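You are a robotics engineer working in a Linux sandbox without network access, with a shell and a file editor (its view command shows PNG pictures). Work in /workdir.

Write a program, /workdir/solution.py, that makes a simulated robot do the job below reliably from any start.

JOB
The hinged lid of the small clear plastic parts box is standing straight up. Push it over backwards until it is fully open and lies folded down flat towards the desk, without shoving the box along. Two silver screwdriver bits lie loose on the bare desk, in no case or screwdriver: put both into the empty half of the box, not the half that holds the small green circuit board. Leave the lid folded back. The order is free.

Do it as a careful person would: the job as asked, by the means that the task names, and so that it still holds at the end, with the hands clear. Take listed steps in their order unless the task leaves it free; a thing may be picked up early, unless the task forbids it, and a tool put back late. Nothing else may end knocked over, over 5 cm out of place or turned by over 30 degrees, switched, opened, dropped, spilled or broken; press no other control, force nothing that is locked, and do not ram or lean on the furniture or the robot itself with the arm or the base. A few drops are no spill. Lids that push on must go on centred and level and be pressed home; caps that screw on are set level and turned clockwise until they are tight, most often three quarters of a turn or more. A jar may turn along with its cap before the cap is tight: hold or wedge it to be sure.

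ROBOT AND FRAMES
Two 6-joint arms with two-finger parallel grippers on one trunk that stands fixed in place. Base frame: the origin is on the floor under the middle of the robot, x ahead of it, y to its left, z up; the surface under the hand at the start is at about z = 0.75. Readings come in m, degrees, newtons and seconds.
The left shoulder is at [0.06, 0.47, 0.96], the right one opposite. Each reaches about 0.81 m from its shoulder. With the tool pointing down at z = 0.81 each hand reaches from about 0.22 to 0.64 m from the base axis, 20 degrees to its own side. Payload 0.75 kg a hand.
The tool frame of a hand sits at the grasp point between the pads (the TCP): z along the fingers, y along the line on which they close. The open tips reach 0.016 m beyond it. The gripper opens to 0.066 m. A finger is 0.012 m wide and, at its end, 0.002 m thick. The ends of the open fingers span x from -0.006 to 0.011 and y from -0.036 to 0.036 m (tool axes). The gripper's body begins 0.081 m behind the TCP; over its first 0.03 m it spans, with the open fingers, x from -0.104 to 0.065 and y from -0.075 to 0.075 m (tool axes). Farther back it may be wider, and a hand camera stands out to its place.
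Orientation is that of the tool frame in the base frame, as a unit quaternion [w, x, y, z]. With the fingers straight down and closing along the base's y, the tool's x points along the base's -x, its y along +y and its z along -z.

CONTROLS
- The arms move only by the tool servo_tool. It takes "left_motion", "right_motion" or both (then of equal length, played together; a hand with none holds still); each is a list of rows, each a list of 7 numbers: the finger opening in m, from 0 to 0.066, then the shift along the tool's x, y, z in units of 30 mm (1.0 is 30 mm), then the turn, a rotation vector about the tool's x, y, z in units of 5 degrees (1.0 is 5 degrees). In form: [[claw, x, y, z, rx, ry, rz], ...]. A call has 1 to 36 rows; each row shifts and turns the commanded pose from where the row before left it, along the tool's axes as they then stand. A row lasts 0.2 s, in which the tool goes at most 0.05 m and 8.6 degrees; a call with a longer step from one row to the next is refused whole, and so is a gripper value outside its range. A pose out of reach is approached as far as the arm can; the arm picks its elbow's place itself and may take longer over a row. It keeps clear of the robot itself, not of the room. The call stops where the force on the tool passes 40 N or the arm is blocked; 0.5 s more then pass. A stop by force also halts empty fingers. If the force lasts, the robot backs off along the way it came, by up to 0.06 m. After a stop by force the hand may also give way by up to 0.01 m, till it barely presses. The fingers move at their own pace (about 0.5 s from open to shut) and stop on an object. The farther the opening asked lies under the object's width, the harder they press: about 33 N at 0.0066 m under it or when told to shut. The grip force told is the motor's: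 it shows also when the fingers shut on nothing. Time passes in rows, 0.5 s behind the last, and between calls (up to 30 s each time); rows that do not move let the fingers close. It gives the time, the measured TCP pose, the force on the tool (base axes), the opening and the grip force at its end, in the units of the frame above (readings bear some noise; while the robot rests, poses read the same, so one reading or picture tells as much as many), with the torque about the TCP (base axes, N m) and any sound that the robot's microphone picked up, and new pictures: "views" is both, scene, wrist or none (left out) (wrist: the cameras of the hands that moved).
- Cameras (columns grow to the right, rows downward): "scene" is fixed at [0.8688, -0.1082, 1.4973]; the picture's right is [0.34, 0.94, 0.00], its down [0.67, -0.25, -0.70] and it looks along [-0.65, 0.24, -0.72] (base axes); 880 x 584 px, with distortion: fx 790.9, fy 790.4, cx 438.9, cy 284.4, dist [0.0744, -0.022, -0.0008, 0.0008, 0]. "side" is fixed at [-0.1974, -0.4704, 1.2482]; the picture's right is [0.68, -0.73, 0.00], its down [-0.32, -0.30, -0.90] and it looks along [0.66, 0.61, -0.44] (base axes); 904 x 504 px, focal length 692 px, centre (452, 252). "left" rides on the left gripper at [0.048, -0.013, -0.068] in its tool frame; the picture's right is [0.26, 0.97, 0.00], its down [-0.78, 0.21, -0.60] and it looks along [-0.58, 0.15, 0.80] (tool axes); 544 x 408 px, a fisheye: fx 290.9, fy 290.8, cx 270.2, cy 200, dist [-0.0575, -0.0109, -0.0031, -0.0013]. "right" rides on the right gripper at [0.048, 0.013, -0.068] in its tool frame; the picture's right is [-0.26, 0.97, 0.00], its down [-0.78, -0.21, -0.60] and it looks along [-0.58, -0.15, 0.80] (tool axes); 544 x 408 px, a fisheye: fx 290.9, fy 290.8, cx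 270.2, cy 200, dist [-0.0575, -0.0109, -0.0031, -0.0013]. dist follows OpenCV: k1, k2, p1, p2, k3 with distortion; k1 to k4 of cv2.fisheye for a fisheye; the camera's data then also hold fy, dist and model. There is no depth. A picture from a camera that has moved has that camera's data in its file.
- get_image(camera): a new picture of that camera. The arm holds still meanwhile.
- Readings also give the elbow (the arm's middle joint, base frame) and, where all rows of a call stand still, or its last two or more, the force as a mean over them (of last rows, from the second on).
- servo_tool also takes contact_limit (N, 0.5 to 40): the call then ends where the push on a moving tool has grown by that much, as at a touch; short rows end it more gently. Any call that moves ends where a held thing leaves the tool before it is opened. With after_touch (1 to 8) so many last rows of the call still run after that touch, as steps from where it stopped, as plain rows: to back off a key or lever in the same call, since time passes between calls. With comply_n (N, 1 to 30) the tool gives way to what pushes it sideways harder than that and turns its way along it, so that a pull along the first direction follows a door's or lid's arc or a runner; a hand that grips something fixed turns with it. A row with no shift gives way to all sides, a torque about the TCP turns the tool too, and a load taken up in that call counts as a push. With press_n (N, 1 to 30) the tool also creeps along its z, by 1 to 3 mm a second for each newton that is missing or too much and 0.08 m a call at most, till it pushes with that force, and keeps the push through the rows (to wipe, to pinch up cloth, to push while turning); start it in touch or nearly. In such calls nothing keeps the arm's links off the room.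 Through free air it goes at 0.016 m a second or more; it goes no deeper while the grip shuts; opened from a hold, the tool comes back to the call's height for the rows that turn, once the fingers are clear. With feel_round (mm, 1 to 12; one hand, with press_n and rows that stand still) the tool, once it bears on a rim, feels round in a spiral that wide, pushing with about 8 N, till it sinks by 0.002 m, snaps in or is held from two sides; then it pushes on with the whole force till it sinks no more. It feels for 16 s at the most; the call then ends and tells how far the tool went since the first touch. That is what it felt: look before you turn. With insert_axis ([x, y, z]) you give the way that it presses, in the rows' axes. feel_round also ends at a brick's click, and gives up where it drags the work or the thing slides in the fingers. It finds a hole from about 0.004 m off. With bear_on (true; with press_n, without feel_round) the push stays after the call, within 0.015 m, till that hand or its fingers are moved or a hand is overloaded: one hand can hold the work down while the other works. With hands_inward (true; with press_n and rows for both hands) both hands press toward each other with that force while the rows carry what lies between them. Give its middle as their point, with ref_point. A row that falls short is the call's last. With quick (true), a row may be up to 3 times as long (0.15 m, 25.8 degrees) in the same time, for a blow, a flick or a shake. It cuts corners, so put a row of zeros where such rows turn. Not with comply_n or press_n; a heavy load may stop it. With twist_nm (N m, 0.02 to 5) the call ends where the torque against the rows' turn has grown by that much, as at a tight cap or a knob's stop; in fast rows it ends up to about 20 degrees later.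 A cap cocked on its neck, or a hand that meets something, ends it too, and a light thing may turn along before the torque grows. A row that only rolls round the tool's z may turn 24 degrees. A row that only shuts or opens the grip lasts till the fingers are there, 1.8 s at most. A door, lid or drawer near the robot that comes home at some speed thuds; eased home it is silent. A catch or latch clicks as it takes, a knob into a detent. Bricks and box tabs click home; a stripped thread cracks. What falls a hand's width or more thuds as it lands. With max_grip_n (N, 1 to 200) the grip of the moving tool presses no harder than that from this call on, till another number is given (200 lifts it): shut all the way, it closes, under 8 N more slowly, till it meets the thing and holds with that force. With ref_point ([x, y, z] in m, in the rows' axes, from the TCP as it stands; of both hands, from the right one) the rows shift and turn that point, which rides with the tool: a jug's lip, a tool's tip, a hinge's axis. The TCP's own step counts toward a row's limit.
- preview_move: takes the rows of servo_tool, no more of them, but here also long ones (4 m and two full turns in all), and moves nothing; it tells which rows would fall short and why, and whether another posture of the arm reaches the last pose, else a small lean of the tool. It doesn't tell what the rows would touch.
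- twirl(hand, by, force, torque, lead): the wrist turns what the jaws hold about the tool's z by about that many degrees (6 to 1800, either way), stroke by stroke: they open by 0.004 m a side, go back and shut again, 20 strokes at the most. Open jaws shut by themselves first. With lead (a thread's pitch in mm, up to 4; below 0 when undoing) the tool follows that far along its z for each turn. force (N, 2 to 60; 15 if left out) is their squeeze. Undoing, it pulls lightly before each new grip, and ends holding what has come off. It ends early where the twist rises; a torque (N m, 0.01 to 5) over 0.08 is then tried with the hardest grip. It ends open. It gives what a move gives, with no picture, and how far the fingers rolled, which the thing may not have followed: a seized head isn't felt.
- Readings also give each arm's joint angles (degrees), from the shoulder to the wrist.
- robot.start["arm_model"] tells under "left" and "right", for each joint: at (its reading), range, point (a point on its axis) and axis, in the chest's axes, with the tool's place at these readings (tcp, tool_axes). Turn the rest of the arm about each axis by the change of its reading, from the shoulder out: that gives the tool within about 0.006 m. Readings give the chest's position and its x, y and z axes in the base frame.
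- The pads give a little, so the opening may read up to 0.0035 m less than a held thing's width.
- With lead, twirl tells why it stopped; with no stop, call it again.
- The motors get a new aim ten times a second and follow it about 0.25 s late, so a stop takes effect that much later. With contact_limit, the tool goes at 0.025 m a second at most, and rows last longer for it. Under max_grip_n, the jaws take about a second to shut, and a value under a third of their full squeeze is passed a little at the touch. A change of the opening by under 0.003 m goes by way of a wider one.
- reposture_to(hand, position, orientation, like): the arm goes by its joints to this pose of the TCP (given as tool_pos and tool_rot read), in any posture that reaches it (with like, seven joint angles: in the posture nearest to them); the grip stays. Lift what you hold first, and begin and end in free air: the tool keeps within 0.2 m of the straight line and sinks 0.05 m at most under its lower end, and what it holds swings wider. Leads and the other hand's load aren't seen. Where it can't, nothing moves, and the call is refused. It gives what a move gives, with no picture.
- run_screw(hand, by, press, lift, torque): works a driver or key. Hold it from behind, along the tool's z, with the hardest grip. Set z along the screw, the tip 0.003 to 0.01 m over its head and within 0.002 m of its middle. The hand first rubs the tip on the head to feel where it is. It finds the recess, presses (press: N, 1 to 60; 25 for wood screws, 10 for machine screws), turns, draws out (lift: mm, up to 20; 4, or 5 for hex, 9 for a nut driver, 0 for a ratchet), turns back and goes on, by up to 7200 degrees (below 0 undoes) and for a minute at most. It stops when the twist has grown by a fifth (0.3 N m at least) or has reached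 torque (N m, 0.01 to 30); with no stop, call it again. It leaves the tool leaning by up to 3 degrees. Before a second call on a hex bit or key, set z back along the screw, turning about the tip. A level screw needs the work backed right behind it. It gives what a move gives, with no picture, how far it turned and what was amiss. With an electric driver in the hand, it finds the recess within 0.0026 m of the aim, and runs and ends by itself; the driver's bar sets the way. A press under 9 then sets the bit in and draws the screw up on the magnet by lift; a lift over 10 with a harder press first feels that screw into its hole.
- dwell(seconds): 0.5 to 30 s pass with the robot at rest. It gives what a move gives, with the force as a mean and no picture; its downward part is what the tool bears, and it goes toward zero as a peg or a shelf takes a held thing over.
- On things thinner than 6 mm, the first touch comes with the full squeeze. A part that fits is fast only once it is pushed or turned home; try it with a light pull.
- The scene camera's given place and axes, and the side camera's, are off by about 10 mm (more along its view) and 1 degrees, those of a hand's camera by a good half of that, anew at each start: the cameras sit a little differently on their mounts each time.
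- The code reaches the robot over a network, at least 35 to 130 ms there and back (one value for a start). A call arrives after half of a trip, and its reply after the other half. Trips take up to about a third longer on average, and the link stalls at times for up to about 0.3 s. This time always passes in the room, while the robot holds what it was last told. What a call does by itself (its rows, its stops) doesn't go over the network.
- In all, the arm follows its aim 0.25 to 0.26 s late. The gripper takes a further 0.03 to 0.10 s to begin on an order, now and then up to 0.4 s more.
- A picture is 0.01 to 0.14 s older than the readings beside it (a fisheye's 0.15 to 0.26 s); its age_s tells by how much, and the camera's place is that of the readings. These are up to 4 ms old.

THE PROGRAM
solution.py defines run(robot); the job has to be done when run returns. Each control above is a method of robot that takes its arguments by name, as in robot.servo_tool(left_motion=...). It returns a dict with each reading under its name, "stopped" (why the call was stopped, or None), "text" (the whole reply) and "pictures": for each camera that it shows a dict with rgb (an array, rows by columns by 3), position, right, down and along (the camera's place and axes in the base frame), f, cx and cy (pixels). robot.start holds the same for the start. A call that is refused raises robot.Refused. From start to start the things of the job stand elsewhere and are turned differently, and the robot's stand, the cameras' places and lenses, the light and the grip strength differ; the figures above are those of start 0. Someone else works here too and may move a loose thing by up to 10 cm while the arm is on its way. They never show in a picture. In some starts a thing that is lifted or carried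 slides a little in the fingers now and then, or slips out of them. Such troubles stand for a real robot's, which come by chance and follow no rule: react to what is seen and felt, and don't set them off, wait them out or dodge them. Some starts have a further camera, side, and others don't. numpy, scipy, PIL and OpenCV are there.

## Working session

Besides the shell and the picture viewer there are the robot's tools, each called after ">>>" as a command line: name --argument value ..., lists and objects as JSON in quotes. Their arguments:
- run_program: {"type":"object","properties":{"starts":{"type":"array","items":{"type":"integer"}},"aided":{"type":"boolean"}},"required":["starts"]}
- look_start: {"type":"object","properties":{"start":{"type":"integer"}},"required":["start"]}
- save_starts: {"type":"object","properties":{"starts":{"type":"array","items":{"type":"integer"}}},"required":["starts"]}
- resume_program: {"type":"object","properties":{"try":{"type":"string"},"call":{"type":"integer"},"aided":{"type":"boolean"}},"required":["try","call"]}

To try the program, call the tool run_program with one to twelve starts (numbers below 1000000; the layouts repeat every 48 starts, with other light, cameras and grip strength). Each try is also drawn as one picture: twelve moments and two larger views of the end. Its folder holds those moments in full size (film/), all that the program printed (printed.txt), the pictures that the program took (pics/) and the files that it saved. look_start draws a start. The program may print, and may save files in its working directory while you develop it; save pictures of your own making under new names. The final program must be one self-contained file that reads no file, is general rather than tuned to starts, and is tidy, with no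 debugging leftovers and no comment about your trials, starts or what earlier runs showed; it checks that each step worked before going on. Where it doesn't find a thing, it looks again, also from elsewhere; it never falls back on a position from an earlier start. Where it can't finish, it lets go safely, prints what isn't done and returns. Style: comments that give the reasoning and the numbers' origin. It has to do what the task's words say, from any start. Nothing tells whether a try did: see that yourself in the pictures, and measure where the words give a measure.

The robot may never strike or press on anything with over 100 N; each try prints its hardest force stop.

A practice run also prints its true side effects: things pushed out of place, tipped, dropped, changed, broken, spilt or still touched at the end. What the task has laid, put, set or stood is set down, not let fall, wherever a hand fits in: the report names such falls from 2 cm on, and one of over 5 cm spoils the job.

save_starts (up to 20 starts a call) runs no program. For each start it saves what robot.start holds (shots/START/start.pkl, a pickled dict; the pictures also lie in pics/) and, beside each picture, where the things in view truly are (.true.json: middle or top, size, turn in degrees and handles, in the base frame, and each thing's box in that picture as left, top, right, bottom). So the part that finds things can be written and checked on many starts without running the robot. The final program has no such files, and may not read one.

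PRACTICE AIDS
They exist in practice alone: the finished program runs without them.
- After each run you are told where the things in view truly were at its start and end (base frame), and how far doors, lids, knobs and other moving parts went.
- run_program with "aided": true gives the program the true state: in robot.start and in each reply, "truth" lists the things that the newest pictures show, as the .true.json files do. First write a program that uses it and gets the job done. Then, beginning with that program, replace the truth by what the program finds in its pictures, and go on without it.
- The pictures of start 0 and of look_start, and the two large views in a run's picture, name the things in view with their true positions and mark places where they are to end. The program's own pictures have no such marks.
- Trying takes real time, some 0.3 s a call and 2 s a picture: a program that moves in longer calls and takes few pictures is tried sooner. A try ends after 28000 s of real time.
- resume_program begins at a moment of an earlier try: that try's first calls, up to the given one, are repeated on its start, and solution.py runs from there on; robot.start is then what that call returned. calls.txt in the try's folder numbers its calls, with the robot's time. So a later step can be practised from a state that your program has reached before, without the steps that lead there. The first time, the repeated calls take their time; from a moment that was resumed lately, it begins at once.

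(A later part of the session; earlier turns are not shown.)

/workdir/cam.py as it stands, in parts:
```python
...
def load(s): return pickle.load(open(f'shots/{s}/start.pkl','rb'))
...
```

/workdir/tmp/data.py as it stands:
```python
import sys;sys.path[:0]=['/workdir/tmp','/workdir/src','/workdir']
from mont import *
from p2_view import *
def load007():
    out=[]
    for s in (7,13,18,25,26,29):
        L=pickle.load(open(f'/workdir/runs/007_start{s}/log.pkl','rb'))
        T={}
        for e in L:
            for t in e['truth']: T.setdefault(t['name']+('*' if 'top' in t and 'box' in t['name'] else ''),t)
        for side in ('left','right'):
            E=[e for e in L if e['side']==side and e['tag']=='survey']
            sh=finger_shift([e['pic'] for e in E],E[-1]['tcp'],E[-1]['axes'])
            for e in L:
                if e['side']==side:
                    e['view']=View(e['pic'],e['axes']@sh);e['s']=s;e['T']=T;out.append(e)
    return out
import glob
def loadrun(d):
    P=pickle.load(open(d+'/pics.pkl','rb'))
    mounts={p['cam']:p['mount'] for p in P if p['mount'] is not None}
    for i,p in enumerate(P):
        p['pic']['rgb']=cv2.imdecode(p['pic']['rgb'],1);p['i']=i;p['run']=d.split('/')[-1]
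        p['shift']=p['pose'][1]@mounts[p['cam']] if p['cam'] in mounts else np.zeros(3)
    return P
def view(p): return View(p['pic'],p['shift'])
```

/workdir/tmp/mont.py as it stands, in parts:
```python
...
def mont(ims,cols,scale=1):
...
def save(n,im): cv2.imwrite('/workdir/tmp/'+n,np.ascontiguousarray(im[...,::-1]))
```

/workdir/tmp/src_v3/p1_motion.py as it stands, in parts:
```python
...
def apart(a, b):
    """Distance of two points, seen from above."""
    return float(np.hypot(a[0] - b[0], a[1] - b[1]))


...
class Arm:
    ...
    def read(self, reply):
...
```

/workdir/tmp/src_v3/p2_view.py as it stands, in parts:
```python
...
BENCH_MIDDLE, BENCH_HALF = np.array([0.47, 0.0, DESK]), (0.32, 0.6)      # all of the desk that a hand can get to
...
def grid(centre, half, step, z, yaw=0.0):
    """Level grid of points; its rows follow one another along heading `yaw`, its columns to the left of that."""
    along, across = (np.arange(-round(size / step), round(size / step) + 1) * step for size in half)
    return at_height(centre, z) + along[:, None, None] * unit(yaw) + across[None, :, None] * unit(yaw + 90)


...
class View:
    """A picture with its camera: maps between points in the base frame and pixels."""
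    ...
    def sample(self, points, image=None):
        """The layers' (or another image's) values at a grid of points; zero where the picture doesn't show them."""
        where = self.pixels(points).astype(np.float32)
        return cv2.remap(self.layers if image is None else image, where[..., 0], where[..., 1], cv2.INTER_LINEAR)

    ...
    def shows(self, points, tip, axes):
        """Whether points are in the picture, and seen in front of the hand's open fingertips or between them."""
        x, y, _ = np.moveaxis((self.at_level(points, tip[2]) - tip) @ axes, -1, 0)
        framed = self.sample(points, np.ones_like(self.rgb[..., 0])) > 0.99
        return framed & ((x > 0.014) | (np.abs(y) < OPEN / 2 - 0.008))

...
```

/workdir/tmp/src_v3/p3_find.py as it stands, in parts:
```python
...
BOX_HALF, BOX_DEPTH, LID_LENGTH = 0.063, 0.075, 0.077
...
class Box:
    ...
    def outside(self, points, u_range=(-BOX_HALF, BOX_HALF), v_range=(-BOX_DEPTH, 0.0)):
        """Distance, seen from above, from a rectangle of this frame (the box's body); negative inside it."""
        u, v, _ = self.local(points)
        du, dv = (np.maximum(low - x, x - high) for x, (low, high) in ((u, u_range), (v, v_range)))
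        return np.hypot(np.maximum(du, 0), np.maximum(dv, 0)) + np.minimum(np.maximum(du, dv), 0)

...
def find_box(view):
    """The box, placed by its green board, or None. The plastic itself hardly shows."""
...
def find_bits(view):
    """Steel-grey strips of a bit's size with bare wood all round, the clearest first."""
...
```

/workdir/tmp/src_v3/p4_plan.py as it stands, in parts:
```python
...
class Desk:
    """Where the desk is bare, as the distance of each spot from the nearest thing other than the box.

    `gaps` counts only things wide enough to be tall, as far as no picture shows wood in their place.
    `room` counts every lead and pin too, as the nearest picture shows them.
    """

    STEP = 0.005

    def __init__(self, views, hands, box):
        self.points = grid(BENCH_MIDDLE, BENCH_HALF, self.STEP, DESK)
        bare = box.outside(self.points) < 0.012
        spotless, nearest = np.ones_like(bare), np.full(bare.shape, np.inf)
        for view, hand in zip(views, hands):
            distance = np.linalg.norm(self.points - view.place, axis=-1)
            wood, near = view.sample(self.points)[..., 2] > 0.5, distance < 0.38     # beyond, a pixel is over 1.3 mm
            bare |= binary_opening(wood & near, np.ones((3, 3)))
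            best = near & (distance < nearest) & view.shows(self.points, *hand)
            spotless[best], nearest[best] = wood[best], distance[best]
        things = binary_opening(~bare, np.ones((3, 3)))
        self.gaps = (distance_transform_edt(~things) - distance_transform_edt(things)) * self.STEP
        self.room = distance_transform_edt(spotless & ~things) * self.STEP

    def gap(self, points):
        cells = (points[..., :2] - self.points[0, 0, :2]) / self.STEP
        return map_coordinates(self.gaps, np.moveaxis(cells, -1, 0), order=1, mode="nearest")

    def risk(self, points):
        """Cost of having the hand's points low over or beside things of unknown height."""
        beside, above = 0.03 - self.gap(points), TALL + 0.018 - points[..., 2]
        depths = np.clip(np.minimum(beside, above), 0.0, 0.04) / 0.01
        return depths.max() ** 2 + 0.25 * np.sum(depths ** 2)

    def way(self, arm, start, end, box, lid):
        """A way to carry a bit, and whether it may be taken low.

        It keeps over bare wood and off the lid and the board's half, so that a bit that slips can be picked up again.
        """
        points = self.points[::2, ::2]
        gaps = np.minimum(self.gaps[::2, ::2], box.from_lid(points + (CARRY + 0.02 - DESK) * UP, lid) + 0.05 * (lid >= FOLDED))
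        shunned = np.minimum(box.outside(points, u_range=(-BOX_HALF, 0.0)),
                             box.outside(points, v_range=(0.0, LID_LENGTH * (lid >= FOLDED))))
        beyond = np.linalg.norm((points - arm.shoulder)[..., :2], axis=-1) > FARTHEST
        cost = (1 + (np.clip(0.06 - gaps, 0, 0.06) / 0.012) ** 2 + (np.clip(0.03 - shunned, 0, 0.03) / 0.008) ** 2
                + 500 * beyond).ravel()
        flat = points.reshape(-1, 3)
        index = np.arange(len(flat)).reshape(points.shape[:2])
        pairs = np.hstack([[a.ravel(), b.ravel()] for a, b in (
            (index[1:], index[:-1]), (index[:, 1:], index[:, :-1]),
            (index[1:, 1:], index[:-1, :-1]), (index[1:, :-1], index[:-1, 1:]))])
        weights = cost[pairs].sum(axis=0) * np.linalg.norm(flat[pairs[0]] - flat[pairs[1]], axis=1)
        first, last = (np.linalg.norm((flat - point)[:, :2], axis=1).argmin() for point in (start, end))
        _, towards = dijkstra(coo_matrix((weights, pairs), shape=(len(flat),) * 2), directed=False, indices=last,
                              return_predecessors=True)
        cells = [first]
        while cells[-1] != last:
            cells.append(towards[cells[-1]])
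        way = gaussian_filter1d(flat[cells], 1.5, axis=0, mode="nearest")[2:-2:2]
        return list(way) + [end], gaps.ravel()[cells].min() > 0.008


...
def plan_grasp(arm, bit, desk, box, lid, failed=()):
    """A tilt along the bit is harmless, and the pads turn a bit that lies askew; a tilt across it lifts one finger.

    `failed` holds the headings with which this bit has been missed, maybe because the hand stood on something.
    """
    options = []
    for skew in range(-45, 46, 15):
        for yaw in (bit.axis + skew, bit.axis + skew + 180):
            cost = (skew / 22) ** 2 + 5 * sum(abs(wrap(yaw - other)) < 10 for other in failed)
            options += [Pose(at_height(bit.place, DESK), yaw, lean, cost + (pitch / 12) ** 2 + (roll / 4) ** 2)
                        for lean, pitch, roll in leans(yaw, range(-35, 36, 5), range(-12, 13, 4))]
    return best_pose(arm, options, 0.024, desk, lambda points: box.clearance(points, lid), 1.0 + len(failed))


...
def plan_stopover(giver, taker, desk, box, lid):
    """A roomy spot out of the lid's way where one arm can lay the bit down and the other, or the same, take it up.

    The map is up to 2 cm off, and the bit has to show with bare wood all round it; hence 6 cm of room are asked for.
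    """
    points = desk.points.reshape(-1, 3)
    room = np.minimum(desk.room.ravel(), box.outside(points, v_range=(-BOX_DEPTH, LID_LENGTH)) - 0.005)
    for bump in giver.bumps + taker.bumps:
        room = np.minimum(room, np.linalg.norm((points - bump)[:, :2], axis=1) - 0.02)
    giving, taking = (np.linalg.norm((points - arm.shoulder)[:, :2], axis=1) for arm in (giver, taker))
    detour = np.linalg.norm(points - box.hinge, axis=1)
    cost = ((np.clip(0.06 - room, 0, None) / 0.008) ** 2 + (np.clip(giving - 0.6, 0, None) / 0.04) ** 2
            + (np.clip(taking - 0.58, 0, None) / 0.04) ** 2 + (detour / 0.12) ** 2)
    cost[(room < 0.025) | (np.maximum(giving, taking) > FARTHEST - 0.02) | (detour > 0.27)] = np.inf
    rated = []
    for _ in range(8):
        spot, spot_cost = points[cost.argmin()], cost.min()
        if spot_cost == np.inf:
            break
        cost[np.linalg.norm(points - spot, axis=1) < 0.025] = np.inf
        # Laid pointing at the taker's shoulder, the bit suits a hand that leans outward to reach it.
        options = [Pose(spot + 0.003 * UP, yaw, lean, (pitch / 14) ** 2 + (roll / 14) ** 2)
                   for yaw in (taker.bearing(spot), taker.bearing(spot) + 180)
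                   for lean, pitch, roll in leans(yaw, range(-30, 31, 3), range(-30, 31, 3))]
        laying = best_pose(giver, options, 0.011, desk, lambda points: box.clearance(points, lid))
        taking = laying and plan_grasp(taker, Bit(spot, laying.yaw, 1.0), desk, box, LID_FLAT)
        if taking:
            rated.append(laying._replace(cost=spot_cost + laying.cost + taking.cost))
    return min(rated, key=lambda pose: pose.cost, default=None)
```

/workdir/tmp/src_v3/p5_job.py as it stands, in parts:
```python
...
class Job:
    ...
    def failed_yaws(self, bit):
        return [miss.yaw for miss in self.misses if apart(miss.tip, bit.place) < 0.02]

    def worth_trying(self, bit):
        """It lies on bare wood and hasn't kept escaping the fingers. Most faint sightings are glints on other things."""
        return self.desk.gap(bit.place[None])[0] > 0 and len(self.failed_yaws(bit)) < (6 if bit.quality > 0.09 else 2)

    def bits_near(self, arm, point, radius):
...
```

```bash
cd /workdir/tmp && ls ../runs | tail -40 && python c2.py 018_start173 018_start182 018_start174 018_start133
```

```text
009_start2
009_start25
009_start29
009_start37
009_start7
010_start37
011_start37
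012_start37
013_start37
014_start29
014_start37
014_start7
015_start85
015_start97
016_start100
016_start101
016_start104
016_start105
016_start106
016_start107
016_start126
016_start134
017_start127
017_start132
017_start136
017_start139
017_start146
017_start149
017_start152
017_start155
018_start120
018_start133
018_start141
018_start145
018_start148
018_start153
018_start154
018_start173
018_start174
018_start182
018_start173 right (array([ 0.45, -0.2 ]), 35, array([  7., -10.]), np.float64(6.7)) 1.1s left (array([ 0.365, -0.11 ]), 230, array([ -6., -30.]), np.float64(108.0)) 0.5s 
018_start182 right (array([ 0.54, -0.11]), 37, array([11.,  1.]), np.float64(6.7)) 1.0s left (array([ 0.5  , -0.035]), 45, array([ 32., -11.]), np.float64(157.0)) 0.6s 
018_start174 right (array([ 0.38 , -0.105]), 49, array([-5.,  4.]), np.float64(3.5)) 1.7s left (array([ 0.36 , -0.115]), 230, array([ -8., -33.]), np.float64(34.4)) 1.5s 
018_start133 right (array([ 0.47, -0.08]), 44, array([ 0., 13.]), np.float64(6.7)) 1.2s left (array([ 0.385, -0.08 ]), 50, array([36., -3.]), np.float64(53.4)) 1.3s 
```

View /workdir/start0/pics/000_scene.png

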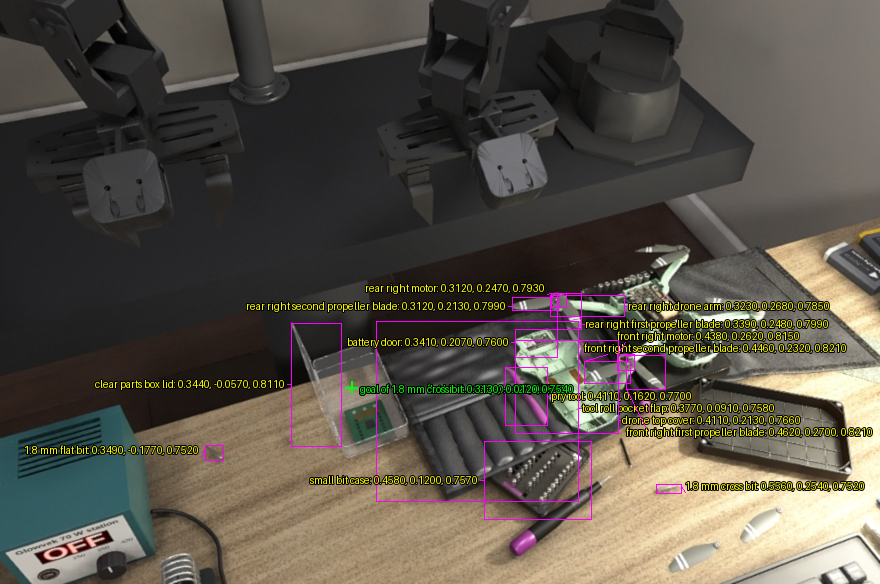

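View /workdir/tmp/a.png

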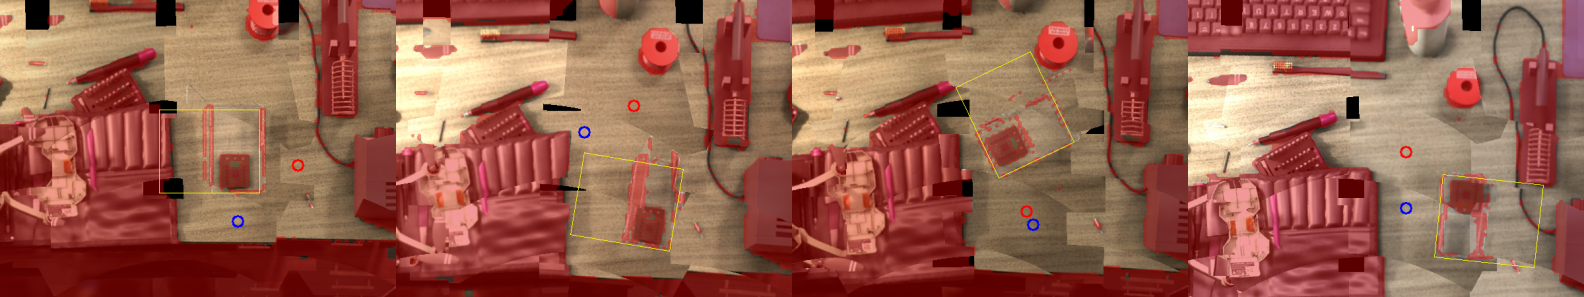

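```bash
cd /workdir/runs && for r in 018_start173 018_start182 018_start174 018_start133; do echo == $r; grep -E "plan_stopover|<inspect|<survey|> pick|!|> lay_aside|> fetch|> put_in" $r/dev.txt | cut -c1-200 | head -40; done
```

```text
== 018_start173
  40.0  <survey Box([0.4712 -0.0678] 0) [Bit([0.3968 -0.2172] ax-151 q0.17), Bit([0.6038 0.1937] ax87 q0.17)] ['[0.0012 -0.0002 0.0021]', '[-0.0020 -0.0039 -0.0004]']
  46.9   <inspect Box([0.4767 -0.0706] 0) lid 93.12291578641597 tilt [-3.2 -0.1]
  59.8   <inspect Box([0.4746 -0.0709] 0) lid 93.42401910462921 tilt [-2.9  0.5]
  79.6   <inspect Box([0.4755 -0.0733] 0) lid 170.0 tilt [-3.5  0.6]
  79.6  > fetch  Bit([0.3968 -0.2172] ax-151 q0.17)
  82.5   > pick  right Bit([0.4022 -0.2236] ax-150 q0.05)
 110.0   > put_in_box  right Pose([0.5075 -0.1173 0.7560] yaw-90 lean[0. 0.] c0.0)
 131.4  > fetch  Bit([0.6038 0.1937] ax87 q0.17)
 141.2   > pick  left Bit([0.6027 0.1947] ax87 q0.17)
 162.8   > lay_aside  left
 162.8    < plan_stopover Pose([0.3650 -0.1050 0.7530] yaw-130 lean[ -2. -26.] c111.8)
 182.0  > fetch  Bit([0.3650 -0.1050] ax230 q1.00)
 193.7   > pick  right Bit([0.3633 -0.1111] ax45 q0.18)
 222.1   ! pick Trouble('the fingers missed the bit')
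 222.1  > fetch  Bit([0.3633 -0.1111] ax45 q0.18)
 230.1   > pick  right Bit([0.3560 -0.1001] ax166 q0.09)
 240.1   ! pick Trouble('the bit is no longer where it was')
 240.1  > fetch  Bit([0.3560 -0.1001] ax166 q0.09)
 289.9  <survey Box([0.4640 -0.0697] 2) [Bit([0.3533 -0.0835] ax165 q0.07)] ['[0.0012 -0.0002 0.0021]', '[-0.0020 -0.0039 -0.0004]']
 289.9  > fetch  Bit([0.3533 -0.0835] ax165 q0.07)
 333.1  <survey Box([0.4656 -0.0722] 4) [Bit([0.5640 0.1793] ax162 q0.06)] ['[0.0012 -0.0002 0.0021]', '[-0.0020 -0.0039 -0.0004]']
 333.1  > fetch  Bit([0.5640 0.1793] ax162 q0.06)
 379.4  <survey Box([0.4659 -0.0714] 4) [Bit([0.5791 0.2370] ax62 q0.04)] ['[0.0012 -0.0002 0.0021]', '[-0.0020 -0.0039 -0.0004]']
 379.4  > fetch  Bit([0.5791 0.2370] ax62 q0.04)
== 018_start182
  41.7  <survey Box([0.3945 -0.0998] -9) [Bit([0.3522 -0.2082] ax-153 q0.18), Bit([0.5591 0.2099] ax88 q0.10)] ['[-0.0067 0.0007 -0.0038]', '[0.0091 0.0008 -0.0083]']
  48.6   <inspect Box([0.4048 -0.1118] -10) lid 94.30598841354777 tilt [-4.5  2.3]
  62.6   <inspect Box([0.4070 -0.1100] -10) lid 94.36431289161891 tilt [-4.7  1.6]
  84.1   <inspect Box([0.4057 -0.1105] -9) lid 170.0 tilt [-4.7  2. ]
  84.1  > fetch  Bit([0.3522 -0.2082] ax-153 q0.18)
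  86.9   > pick  right Bit([0.3476 -0.2222] ax-153 q0.18)
 110.4   > put_in_box  right Pose([0.4300 -0.1592 0.7560] yaw81 lean[0. 0.] c0.0)
 133.1  > fetch  Bit([0.5591 0.2099] ax88 q0.10)
 142.5   > pick  left Bit([0.5557 0.2068] ax88 q0.16)
 168.3   > lay_aside  left
 168.3    < plan_stopover Pose([0.3100 -0.1000 0.7530] yaw-124 lean[-11. -22.] c101.1)
 190.4  > fetch  Bit([0.3100 -0.1000] ax236 q1.00)
 202.4   > pick  right Bit([0.3072 -0.0985] ax49 q0.18)
 236.6   ! pick Trouble('the fingers missed the bit')
 236.6  > fetch  Bit([0.3072 -0.0985] ax49 q0.18)
 244.7  > fetch  Bit([0.5180 0.1840] ax167 q0.05)
 291.9  <survey Box([0.3873 -0.1035] -11) [Bit([0.4763 -0.0715] ax169 q0.06)] ['[-0.0067 0.0007 -0.0038]', '[0.0091 0.0008 -0.0083]']
 291.9  > fetch  Bit([0.4763 -0.0715] ax169 q0.06)
 338.4  <survey Box([0.3963 -0.0992] -9) [Bit([0.6297 0.3731] ax96 q0.14), Bit([0.5361 0.1540] ax114 q0.06), Bit([0.6618 0.3713] ax175 q0.04), Bit([0.3680 -0.0256] ax-167 q0.03)] ['[-0.0067 0.0007 -0.
 338.4  > fetch  Bit([0.6297 0.3731] ax96 q0.14)
 346.7  > fetch  Bit([0.5361 0.1540] ax114 q0.06)
 349.5  > fetch  Bit([0.6618 0.3713] ax175 q0.04)
 352.2  > fetch  Bit([0.3680 -0.0256] ax-167 q0.03)
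 402.2  <survey Box([0.3941 -0.0997] -9) [Bit([0.3077 -0.0860] ax176 q0.17), Bit([0.5885 0.3036] ax95 q0.07), Bit([0.5280 0.2454] ax67 q0.06), Bit([0.4782 -0.0339] ax159 q0.03)] ['[-0.0067 0.0007 -0.0
 402.2  > fetch  Bit([0.3077 -0.0860] ax176 q0.17)
 406.5  > fetch  Bit([0.5885 0.3036] ax95 q0.07)
 413.5  > fetch  Bit([0.5280 0.2454] ax67 q0.06)
 415.4  > fetch  Bit([0.4782 -0.0339] ax159 q0.03)
== 018_start174
  41.5  <survey Box([0.5260 -0.0872] -65) [Bit([0.3424 -0.2090] ax-154 q0.17), Bit([0.5588 0.1890] ax87 q0.17), Bit([0.6643 0.3490] ax175 q0.07), Bit([0.5112 0.1682] ax166 q0.06)] ['[0.0004 -0.0039 0.
  47.8   <inspect Box([0.5281 -0.0902] -63) lid 92.84365969076563 tilt [-1.7  1.5]
  61.6   <inspect Box([0.5232 -0.0938] -63) lid 94.86994783186755 tilt [-1.5  3.4]
  81.8   <inspect Box([0.5141 -0.1021] -63) lid 170.0 tilt [-1.9  6.8]
  81.8  > fetch  Bit([0.3424 -0.2090] ax-154 q0.17)
  84.7   > pick  right Bit([0.3413 -0.2287] ax-153 q0.18)
 105.5   > put_in_box  right Pose([0.4891 -0.1504 0.7560] yaw27 lean[ 2. -4.] c0.1)
 122.8  > fetch  Bit([0.5588 0.1890] ax87 q0.17)
 132.1   > pick  left Bit([0.5549 0.1896] ax87 q0.17)
 155.5   > lay_aside  left
 155.5    < plan_stopover Pose([0.3500 -0.1200 0.7530] yaw-130 lean[ -6. -30.] c38.5)
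 175.2  > fetch  Bit([0.3500 -0.1200] ax230 q1.00)
 187.1   > pick  right Bit([0.3383 -0.1246] ax-139 q0.18)
 212.5   > put_in_box  right Pose([0.5071 -0.1319 0.7560] yaw27 lean[-2.  4.] c1.4)
== 018_start133
  43.4  <survey Box([0.3662 -0.2038] 174) [Bit([0.2974 -0.2456] ax-153 q0.17), Bit([0.5069 0.2066] ax85 q0.07), Bit([0.5495 0.2055] ax72 q0.06), Bit([0.4429 0.3798] ax-158 q0.06)] ['[-0.0044 0.0065 0.
  51.3   <inspect Box([0.3753 -0.2050] 173) lid 91.88013184801221 tilt [ 0.1 -3.2]
  66.5   <inspect Box([0.3749 -0.2048] 173) lid 91.99961095778461 tilt [ 0.1 -2.9]
  79.9   <inspect Box([0.3760 -0.2034] 174) lid 65.98920585335695 tilt [ 0.2 -3.6]
  88.3   > pick  right Bit([0.3052 -0.2333] ax-153 q0.17)
 111.7   > lay_aside  right
 111.7    < plan_stopover Pose([0.4700 -0.0750 0.7530] yaw44 lean[-6. 11.] c6.9)
 142.0   <inspect Box([0.3743 -0.2025] 173) lid 66.8475126152986 tilt [ 0.7 -3.4]
 156.5   <inspect Box([0.3748 -0.2035] 174) lid 65.87587653796571 tilt [ 0.4 -3.3]
 170.1   <inspect Box([0.3752 -0.2025] 174) lid 96.66046325535802 tilt [ 0.6 -3.5]
 184.6   <inspect Box([0.3742 -0.2038] 173) lid 96.61951736172604 tilt [ 0.4 -3. ]
 205.4   <inspect Box([0.3613 -0.1986] -180) lid 168.4997944962364 tilt [ 0.5 -3.2]
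 205.4  > fetch  Bit([0.4700 -0.0750] ax44 q1.00)
 211.6   > pick  right Bit([0.4667 -0.0760] ax-135 q0.18)
 236.6   > put_in_box  right Pose([0.3293 -0.1666 0.7560] yaw-90 lean[-8. -0.] c0.4)
 260.3  > fetch  Bit([0.5069 0.2066] ax85 q0.07)
 269.9   > pick  left Bit([0.5097 0.2069] ax85 q0.18)
 297.1   > lay_aside  left
 297.1    < plan_stopover Pose([0.3350 -0.0800 0.7530] yaw55 lean[10. -7.] c53.5)
 315.2  > fetch  Bit([0.3350 -0.0800] ax55 q1.00)
 326.8   > pick  right Bit([0.3437 -0.0821] ax53 q0.16)
 350.4   > put_in_box  right Pose([0.3232 -0.1702 0.7560] yaw-88 lean[-12.  -0.] c3.0)
```

```bash
cd /workdir/tmp && cat > d1.py <<'E'
from data import *
from p4_plan import *
import sys,time,json,os
C={}
for r in sorted(glob.glob('/workdir/runs/01[4678]_*')):
    if not os.path.exists(r+'/pics.pkl'): continue
    P=loadrun(r)
    S=[p for p in P if p['stack'][-1]=='survey' and p['cam']!='scene'][:16]
    V=[view(p) for p in S];tips=[(p['pose'][0]+p['pose'][1]@TIP,p['pose'][1]) for p in S]
    bs=[(np.linalg.norm(b.board-v.place),b) for v in V if (b:=find_box(v))]
    if not bs: continue
    box=min(bs,key=lambda x:x[0])[1]
    d=Desk(V,tips,box)
    s=int(r.split('start')[1])%48
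    T={t['name']:t for t in json.load(open(f'/workdir/shots/{s}/pics/000_scene.true.json'))} if 0 else None
    b0=next((p['T']['1.8 mm flat bit']['centre'] for p in P if '1.8 mm flat bit' in p['T']),None)
    if b0 is None: continue
    ox,oy=b0[0]-.349,b0[1]+.177
    xs=d.points[:,0,0]
    e=[xs[np.argmax(d.room.max(axis=1)>=k)]-k for k in (0.0149,0.0199,0.0249,0.0299)]
    print(r[-12:],'ox %.3f'%ox,np.round((np.array(e)-ox-0.3)*1000))
E
time python d1.py; ls ../shots/0 ../shots/0/pics
```

```text
/014_start29 ox 0.050 [-170. -170. -165.  -25.]
/014_start37 ox -0.050 [-65. -30. -25. -15.]
s/014_start7 ox -0.050 [-80. -80. -50. -50.]
016_start100 ox -0.050 [-45. -45. -30.  -5.]
016_start101 ox 0.000 [-90. -85. -25. -10.]
016_start104 ox 0.050 [-10. -10. -10. -10.]
016_start105 ox -0.050 [-45. -45. -45. -25.]
016_start106 ox 0.000 [-95. -95. -25. -20.]
016_start107 ox 0.050 [-140. -140. -140.  -15.]
016_start126 ox 0.000 [-115.  -85.  -35.  -15.]
016_start134 ox 0.000 [-110. -110.  -35.  -25.]
017_start127 ox 0.000 [-105. -105.  -20.  -20.]
017_start132 ox 0.050 [-180. -180. -160. -155.]
017_start136 ox -0.050 [-60. -25. -20. -20.]
017_start139 ox 0.000 [-85. -80. -10. -10.]
017_start146 ox -0.050 [-60. -55. -10. -10.]
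017_start149 ox 0.000 [-125. -120.  -20.  -20.]
017_start152 ox 0.050 [-90. -25. -15. -15.]
017_start155 ox 0.050 [-145. -145.  -20.  -20.]
018_start120 ox 0.000 [-50. -50. -40. -35.]
018_start133 ox -0.050 [-65. -55. -55. -25.]
018_start141 ox 0.050 [-130. -130.  -35.  -25.]
018_start145 ox 0.000 [-105. -105.  -15.  -15.]
018_start148 ox -0.050 [-90. -90. -35. -10.]
018_start153 ox -0.050 [-90. -90. -20. -15.]
018_start154 ox 0.000 [-125.  -95.  -90.  -25.]
018_start173 ox 0.050 [-130.  -25.  -25.  -20.]
018_start174 ox 0.000 [-80. -30. -30. -20.]
018_start182 ox 0.000 [-125. -125. -110.  -25.]
../shots/0:
pics
start.pkl

../shots/0/pics:
000_left.json
000_left.png
000_left.true.json
000_right.json
000_right.png
000_right.true.json
000_scene.json
000_scene.png
000_scene.true.json
000_side.json
000_side.png
000_side.true.json
real	0m23.851s
user	0m23.519s
sys	0m0.883s
```

```bash
cd /workdir/tmp && python -c "
import json
for f in ('scene','side'):
    d=json.load(open('../shots/0/pics/000_%s.true.json'%f))
    d=d if isinstance(d,list) else d.get('things',d)
    print([t['name'] for t in d])
"
cat > d2.py <<'E'
from data import *
from p4_plan import *
import sys,json
out=[]
for s in (0,29,38,37,5,9):
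    st=pickle.load(open(f'/workdir/shots/{s}/start.pkl','rb'))
    d=json.load(open(f'/workdir/shots/{s}/pics/000_scene.true.json'))
    T={t['name']:t for t in d}
    v=View(st['pictures']['scene']);b=find_box(v)
    tb=[t for n,t in T.items() if 'board' in n and 'green' in n]
    f=T['1.8 mm flat bit']['centre'];ox,oy=f[0]-.349,f[1]+.177
    bits=find_bits(v);bb=min(bits,key=lambda b:apart(b.place,f))
    sh=bb.place-f;sh[2]=0
    print(s,ox,oy,sh.round(3))
    pts=grid(np.array([0.35+ox,-0.1+oy,0])+sh,(0.15,0.25),0.001,DESK)
    im=np.ascontiguousarray(v.sample(pts,v.rgb).astype(np.uint8))
    im[100,::4]=(255,255,0);im[80,::8]=(0,255,255)
    out.append(im[::-1,::-1])
save('a.png',mont(out,3,1))
E
python d2.py
```

```text
['clear parts box lid', '1.8 mm flat bit', 'clear parts box', '1.8 mm cross bit', 'rear right second propeller blade', 'front right second propeller blade', 'rear right first propeller blade', 'pry tool', 'tool roll pocket flap', 'rear right motor', 'front right motor', 'battery door', 'rear right drone arm', 'drone top cover', 'front right first propeller blade', 'small bit case']
['clear parts box lid', '1.8 mm flat bit', 'clear parts box', '1.8 mm cross bit', 'rear right second propeller blade', 'front right second propeller blade', 'rear right first propeller blade', 'pry tool', 'tool roll pocket flap', 'rear right motor', 'front right motor', 'battery door', 'rear right drone arm', 'drone top cover', 'front right first propeller blade', 'small bit case']Traceback (most recent call last):
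  File "/workdir/tmp/d2.py", line 8, in <module>
    T={t['name']:t for t in d}
       ~^^^^^^^^
TypeError: string indices must be integers, not 'str'
```

View /workdir/tmp/a.png

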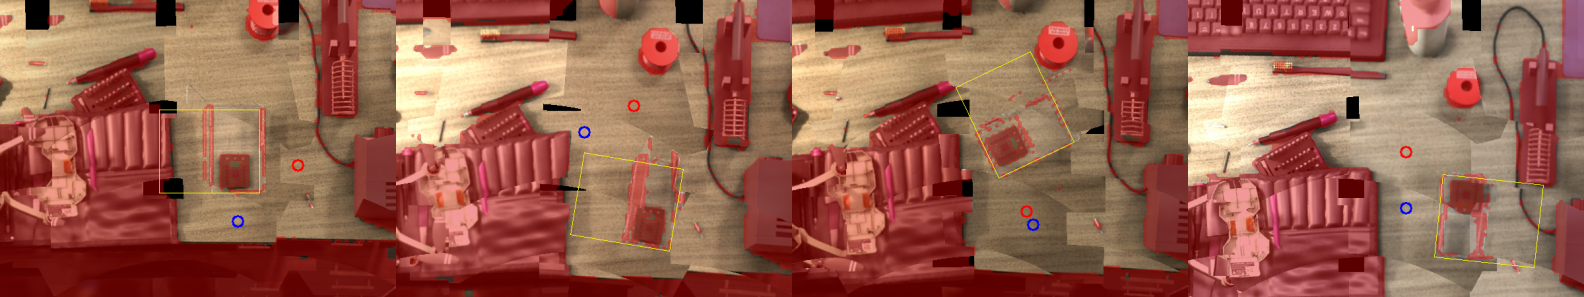

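```bash
cd /workdir/tmp && sed -i "s/T={t\['name'\]:t for t in d}/T={t['name']:t for t in d['things']}/" d2.py && python d2.py
```

```text
0 0.0 0.0 [-0.005  0.003  0.   ]
29 0.050000000000000044 -0.05000000000000002 [-0.017 -0.012  0.   ]
38 0.0 -0.05000000000000002 [-0.01   0.015  0.   ]
37 -0.04999999999999999 -0.05000000000000002 [0.206 0.412 0.   ]
5 0.0 0.0 [0.101 0.109 0.   ]
9 -0.04999999999999999 0.04999999999999999 [-0.015 -0.001  0.   ]
```

View /workdir/tmp/a.png

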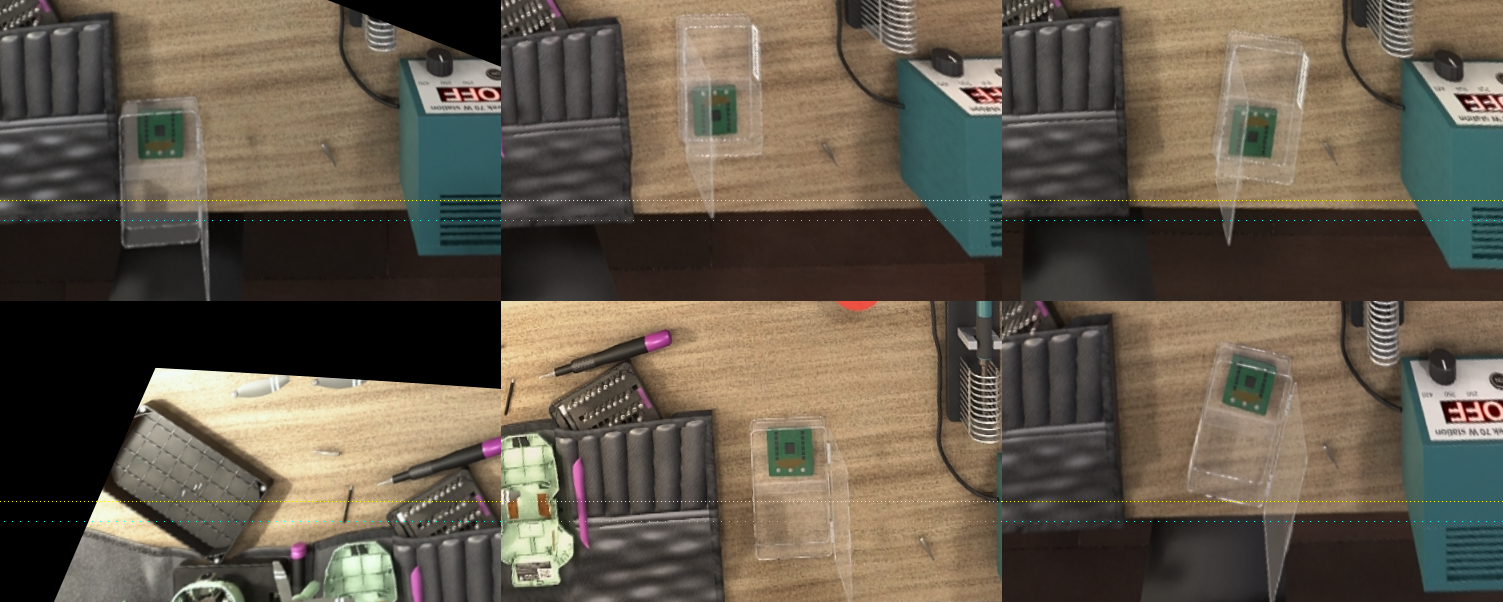

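```bash
cd /workdir/tmp && cat > d3.py <<'E'
from data import *
from p4_plan import *
import sys,time,json,os
for r in sorted(glob.glob('/workdir/runs/01[678]_*'))[::2]:
    P=loadrun(r)
    S=[p for p in P if p['stack'][-1]=='survey' and p['cam']!='scene'][:16]
    V=[view(p) for p in S]
    b0=next((p['T']['1.8 mm flat bit']['centre'] for p in P if '1.8 mm flat bit' in p['T']),None)
    ox,oy=b0[0]-.349,b0[1]+.177
    pts=grid(BENCH_MIDDLE,BENCH_HALF,0.005,DESK)
    F=[];D=[];FY=[];DY=[]
    for v in V:
        L=v.sample(pts);near=np.linalg.norm(pts-v.place,axis=-1)<0.38
        w=binary_opening((L[...,2]>0.5)&near,np.ones((3,3)))
        c=np.log(v.sample(pts,v.rgb)+6);ratio=(c[...,1]-c[...,2])/np.maximum(c[...,0]-c[...,2],0.01)
        f=w&(pts[...,0]<0.26+ox);d=w&(pts[...,0]>0.31+ox)
        F+=list(L[f,3]);D+=list(L[d,3]);FY+=list(L[f,1]);DY+=list(L[d,1])
    q=lambda a,p:np.percentile(a,p).round(2) if len(a) else None
    print(r[-12:],len(F),'floor',q(F,[5,50,95]),q(FY,[5,50,95]),len(D),'desk',q(D,[1,5,50]),q(DY,[1,50,99]))
E
python d3.py
```

```text
016_start100 138 floor [39.01 50.69 58.47] [-0.1   0.02  0.05] 33975 desk [ 44.47  76.31 141.24] [-0.04 -0.    0.07]
016_start104 136 floor [40.33 46.01 55.28] [-0.09 -0.06  0.04] 27452 desk [ 48.3   64.58 121.28] [-0.04 -0.    0.06]
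016_start106 393 floor [40.75 46.82 58.01] [-0.09 -0.04  0.04] 27957 desk [ 47.04  75.79 142.65] [-0.05  0.01  0.07]
016_start126 503 floor [40.63 57.65 71.95] [-0.08 -0.02  0.04] 30369 desk [ 48.95  82.26 145.64] [-0.05  0.    0.06]
017_start127 396 floor [41.72 50.66 65.08] [-0.09 -0.05  0.03] 31962 desk [ 49.86  70.89 138.07] [-0.05 -0.    0.06]
017_start136 143 floor [43.57 48.77 54.19] [-0.09 -0.05 -0.02] 36190 desk [ 47.49  65.72 119.27] [-0.04  0.    0.05]
017_start146 174 floor [41.5  48.32 69.04] [-0.1  -0.02  0.04] 33906 desk [ 46.77  67.31 139.  ] [-0.04  0.    0.04]
017_start152 578 floor [41.87 46.82 59.8 ] [-0.09 -0.06  0.03] 27366 desk [ 51.89  78.01 137.95] [-0.04  0.    0.05]
018_start120 122 floor [41.68 47.76 89.23] [-0.08 -0.    0.05] 32294 desk [ 49.17  71.86 127.66] [-0.04  0.    0.06]
018_start141 669 floor [41.62 50.14 75.51] [-0.09 -0.02  0.05] 27993 desk [ 52.47  80.45 140.7 ] [-0.04  0.    0.06]
018_start148 187 floor [41.12 48.39 67.58] [-0.03  0.03  0.04] 36050 desk [ 46.27  75.33 147.01] [-0.04  0.    0.05]
018_start154 571 floor [44.02 54.23 76.7 ] [-0.09 -0.04  0.03] 30892 desk [ 49.23  72.6  138.87] [-0.04  0.    0.05]
018_start174 232 floor [41.76 47.22 50.39] [-0.07  0.02  0.05] 32208 desk [ 48.88  69.87 118.19] [-0.04  0.    0.05]
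```

```bash
cd /workdir/tmp && cat > d1.py <<'E'
from data import *
from p4_plan import *
import sys,time,json,os
for r in sorted(glob.glob('/workdir/runs/01[4678]_*')):
    if not os.path.exists(r+'/pics.pkl'): continue
    P=loadrun(r)
    S=[p for p in P if p['stack'][-1]=='survey' and p['cam']!='scene'][:16]
    V=[view(p) for p in S];tips=[(p['pose'][0]+p['pose'][1]@TIP,p['pose'][1]) for p in S]
    b0=next((p['T']['1.8 mm flat bit']['centre'] for p in P if '1.8 mm flat bit' in p['T']),None)
    if b0 is None: continue
    ox,oy=b0[0]-.349,b0[1]+.177
    pts=grid(BENCH_MIDDLE,BENCH_HALF,0.005,DESK);xs=pts[:,0,0]
    res=[]
    for thr in (0,55,65):
        spotless, nearest = np.zeros(pts.shape[:2],bool), np.full(pts.shape[:2], np.inf)
        for v,h in zip(V,tips):
            distance = np.linalg.norm(pts - v.place, axis=-1);L=v.sample(pts)
            wood, near = (L[..., 2] > 0.5)&(L[...,3]>thr), distance < 0.38
            best = near & (distance < nearest) & v.shows(pts, *h)
            spotless[best], nearest[best] = wood[best], distance[best]
        for k in (5,7):
            res.append(xs[np.argmax(binary_opening(spotless,np.ones((k,k))).any(axis=1))])
    print(r[-12:],'ox %.3f'%ox,np.round((np.array(res)-ox-0.29)*1000))
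E
time python d1.py
```

```text
/014_start29 ox 0.050 [-155. -150. -155.  -10.  -10.  -10.]
/014_start37 ox -0.050 [-50. -15. -10. -10. -10. -10.]
s/014_start7 ox -0.050 [-65. -65. -35. -35. -35. -35.]
016_start100 ox -0.050 [-30. -30. -20. -15. -15. -15.]
016_start101 ox 0.000 [-75. -70.   5.   5.   5.   5.]
016_start104 ox 0.050 [5. 5. 5. 5. 5. 5.]
016_start105 ox -0.050 [-30. -30. -20.  -5.  -5.  -5.]
016_start106 ox 0.000 [-80. -80. -10. -10. -10. -10.]
016_start107 ox 0.050 [-125. -120.   -5.   -5.   -5.   -5.]
016_start126 ox 0.000 [-100.  -65.  -70.  -65.  -60.  -10.]
016_start134 ox 0.000 [-95. -95. -70. -20. -20. -20.]
017_start127 ox 0.000 [-90. -75.  -5.  -5.  -5.  -5.]
017_start132 ox 0.050 [-165. -165. -145. -140. -145. -140.]
017_start136 ox -0.050 [-45. -10. -10.  -5. -10.  -5.]
017_start139 ox 0.000 [-70. -65. -60.   5.  -0.   5.]
017_start146 ox -0.050 [-45. -40.   5.   5.   5.   5.]
017_start149 ox 0.000 [-110. -105.   10.   10.   10.   10.]
017_start152 ox 0.050 [-75. -10.  -0.  -0.  -0.  -0.]
017_start155 ox 0.050 [-130.   -5.   -5.   -5.   -5.   -5.]
018_start120 ox 0.000 [-35. -35. -35. -35. -35. -30.]
018_start133 ox -0.050 [-50. -40. -40. -10. -10. -10.]
018_start141 ox 0.050 [-115.  -30. -110.  -10.  -10.  -10.]
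018_start145 ox 0.000 [-90. -90.  -0.  -0.  -0.  -0.]
018_start148 ox -0.050 [-75. -75. -15. -15. -15. -15.]
018_start153 ox -0.050 [-75. -70. -75.  -5.  -5.  -5.]
018_start154 ox 0.000 [-110.  -75.  -80.  -20.  -20.  -20.]
018_start173 ox 0.050 [-115.  -10.  -10.  -10.  -10.  -10.]
018_start174 ox 0.000 [-65. -10. -10. -10. -10. -10.]
018_start182 ox 0.000 [-110. -110. -100.  -25. -100.  -25.]
real	0m22.706s
user	0m22.096s
sys	0m0.355s
```

```bash
cd /workdir/tmp && python - <<'E'
s=open('d1.py').read()
s=s.replace("for thr in (0,55,65):","for thr in (0,60):").replace("""        for k in (5,7):
            res.append(xs[np.argmax(binary_opening(spotless,np.ones((k,k))).any(axis=1))])""","""        for k in (3,5):
          for n in (24,34):
            res.append(xs[np.argmax(binary_opening(spotless,np.ones((k,k))).sum(axis=1)>=n)])""")
open('d1.py','w').write(s)
E
python d1.py
```

```text
/014_start29 ox 0.050 [-120. -115. -115. -115.  -10.   -5.  -10.   -5.]
/014_start37 ox -0.050 [-45.  -5.  -5.  -0.  -5.  -5.  -5.  -0.]
s/014_start7 ox -0.050 [-65. -60. -35. -30. -25. -20. -25. -20.]
016_start100 ox -0.050 [-15.  10.  10.  10.  10.  10.  10.  10.]
016_start101 ox 0.000 [-60.   5.   5.   5.   5.   5.   5.   5.]
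016_start104 ox 0.050 [ 5. 10. 10. 10. 10. 10. 10. 10.]
016_start105 ox -0.050 [-5. -0. -5. -0. -0. -0. -0. -0.]
016_start106 ox 0.000 [-75.  -5. -75.  -5.  -5.  -5.  -5.  -0.]
016_start107 ox 0.050 [-165. -115.   -0.   -0.   -0.   -0.   -0.   -0.]
016_start126 ox 0.000 [-50.  -0.  -0.  -0.  -0.  -0.  -0.  -0.]
016_start134 ox 0.000 [-80. -75. -80. -10. -10. -10. -10. -10.]
017_start127 ox 0.000 [-75.  -5. -70.  -5.  -5.  -5.  -5.  -5.]
017_start132 ox 0.050 [-165. -100. -140.    5. -105.    5.    5.    5.]
017_start136 ox -0.050 [-5. -5. -5. -5. -5. -0. -5. -0.]
017_start139 ox 0.000 [-70.   5.   5.   5.   5.   5.   5.   5.]
017_start146 ox -0.050 [-35.   5. -30.   5.   5.   5.   5.   5.]
017_start149 ox 0.000 [10. 10. 10. 10. 10. 10. 10. 10.]
017_start152 ox 0.050 [-85.  -0.   5.   5.   5.  10.   5.  10.]
017_start155 ox 0.050 [-115.   -5.   -5.   -5.   -0.   -0.   -0.   -0.]
018_start120 ox 0.000 [-15. -15. -15. -15. -15. -15. -15. -15.]
018_start133 ox -0.050 [-55. -40. -15. -10.  -5.  -5.  -5.  -0.]
018_start141 ox 0.050 [-115.   -5.   -5.   -5.   -5.   -0.   -5.   -0.]
018_start145 ox 0.000 [-75. -70.  -0.   5.   5.   5.   5.   5.]
018_start148 ox -0.050 [-15.  10.  10.  10.  10.  10.  10.  10.]
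018_start153 ox -0.050 [-5. -0. -0. -0. -0. -0. -0. -0.]
018_start154 ox 0.000 [-75. -70. -65.  -5.  -5.  -5.  -5.  -5.]
018_start173 ox 0.050 [-10.  -5.  -5.  -5.  -5.  -5.  -5.  -5.]
018_start174 ox 0.000 [-45.  -0.  -5.  -0.  -5.  -0.  -5.  -0.]
018_start182 ox 0.000 [-100.  -90.  -90.  -90.  -10.  -10.  -10.  -10.]
```

```bash
cd /workdir && python - <<'E'
p='src/p4_plan.py';s=open(p).read()
old=s[s.index('    `gaps` counts only things'):s.index('    def gap(self, points):')]
new='''    `gaps` counts only things wide enough to be tall, as far as no picture shows wood in their place.
    `room` counts every lead and pin too, as the nearest picture shows them, and the desk's front edge.
    """

    STEP = 0.005

    def __init__(self, views, hands, box):
        self.points = grid(BENCH_MIDDLE, BENCH_HALF, self.STEP, DESK)
        bare = box.outside(self.points) < 0.012
        spotless, lit, nearest = np.ones_like(bare), np.zeros_like(bare), np.full(bare.shape, np.inf)
        for view, hand in zip(views, hands):
            distance, layers = np.linalg.norm(self.points - view.place, axis=-1), view.sample(self.points)
            wood, near = layers[..., 2] > 0.5, distance < 0.38                       # beyond, a pixel is over 1.3 mm
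            bare |= binary_opening(wood & near, np.ones((3, 3)))
            best = near & (distance < nearest) & view.shows(self.points, *hand)
            spotless[best], lit[best], nearest[best] = wood[best], layers[best, 3] > 60, distance[best]
        # The floor is of wood too, but darker. The desk begins where 12 cm of it show side by side.
        widths = binary_opening(spotless & lit, np.ones((5, 5))).sum(axis=1) * self.STEP
        self.edge = self.points[np.argmax(widths >= 0.12), 0, 0]
        inland = self.points[..., 0] - self.edge
        things = binary_opening(~bare & (inland > 0.01), np.ones((3, 3)))
        self.gaps = (distance_transform_edt(~things) - distance_transform_edt(things)) * self.STEP
        self.room = np.minimum(distance_transform_edt(spotless & ~things) * self.STEP, inland)

'''
s=s.replace(old,new)
s=s.replace('''        cost = (1 + (np.clip(0.06 - gaps, 0, 0.06) / 0.012) ** 2 + (np.clip(0.03 - shunned, 0, 0.03) / 0.008) ** 2
                + 500 * beyond).ravel()''','''        cost = (1 + (np.clip(0.06 - np.minimum(gaps, points[..., 0] - self.edge), 0, 0.06) / 0.012) ** 2
                + (np.clip(0.03 - shunned, 0, 0.03) / 0.008) ** 2 + 500 * beyond).ravel()''')
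s=s.replace('''    """A tilt along the bit is harmless, and the pads turn a bit that lies askew; a tilt across it lifts one finger.

''','''    """A tilt along the bit is harmless; a tilt across it lifts one finger.

    The pads turn a bit that lies up to 30 degrees askew; at 45 they may as well push it out from between them.
''')
s=s.replace("cost = (skew / 22) ** 2 + 5 *","cost = (skew / 30) ** 2 + (skew / 26) ** 4 + 5 *")
s=s.replace("room = np.minimum(desk.room.ravel(), box.outside(points, v_range=(-BOX_DEPTH, LID_LENGTH)) - 0.005)","room = np.minimum(desk.room.ravel() - 0.005, box.outside(points, v_range=(-BOX_DEPTH, LID_LENGTH)))")
s=s.replace("""        if taking:
            rated.append(laying._replace(cost=spot_cost + laying.cost + taking.cost))""","""        if taking:                           # laying a bit down is far less delicate than taking it up
            rated.append(laying._replace(cost=spot_cost + 0.1 * laying.cost + taking.cost))""")
open(p,'w').write(s)
p='src/p5_job.py';s=open(p).read()
s=s.replace("""        return self.desk.gap(bit.place[None])[0] > 0 and len(self.failed_yaws(bit)) < (6 if bit.quality > 0.09 else 2)
""","""        return (self.desk.gap(bit.place[None])[0] > 0 and bit.place[0] > self.desk.edge - 0.02
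                and len(self.failed_yaws(bit)) < (6 if bit.quality > 0.09 else 2))
""")
open(p,'w').write(s)
E
cd tmp; python - <<'E'
import json
d=json.load(open('../shots/0/pics/000_scene.true.json'))
for t in d['things']:
    if 'box' in t['name'] or 'bit' in t['name']: print(t)
E
```

```text
{'name': 'clear parts box lid', 'centre': [0.344, -0.057, 0.811], 'handles': [[0.344, -0.062, 0.85]], 'moves': 'turns', 'axis': [1.0, 0.02, 0.0], 'pivot': [0.344, -0.051, 0.773], 'now': 95.8, 'shut_open': [0.0, 170.0], 'box': [291, 323, 341, 446]}
{'name': '1.8 mm flat bit', 'centre': [0.349, -0.177, 0.752], 'size': [0.005, 0.004, 0.026], 'yaw': -60.0, 'tilt': 90, 'foot_top_z': [0.75, 0.754], 'box': [205, 445, 223, 460]}
{'name': 'clear parts box', 'top': [0.313, -0.012, 0.754], 'size': [0.056, 0.064], 'yaw': -179.0}
{'name': '1.8 mm cross bit', 'centre': [0.556, 0.254, 0.752], 'size': [0.005, 0.004, 0.026], 'yaw': 174.0, 'tilt': 90, 'foot_top_z': [0.75, 0.754], 'box': [656, 484, 681, 493]}
{'name': 'small bit case', 'centre': [0.458, 0.12, 0.757], 'size': [0.092, 0.148, 0.014], 'yaw': -61.0, 'tilt': 0, 'foot_top_z': [0.75, 0.764], 'box': [484, 441, 591, 519]}
```

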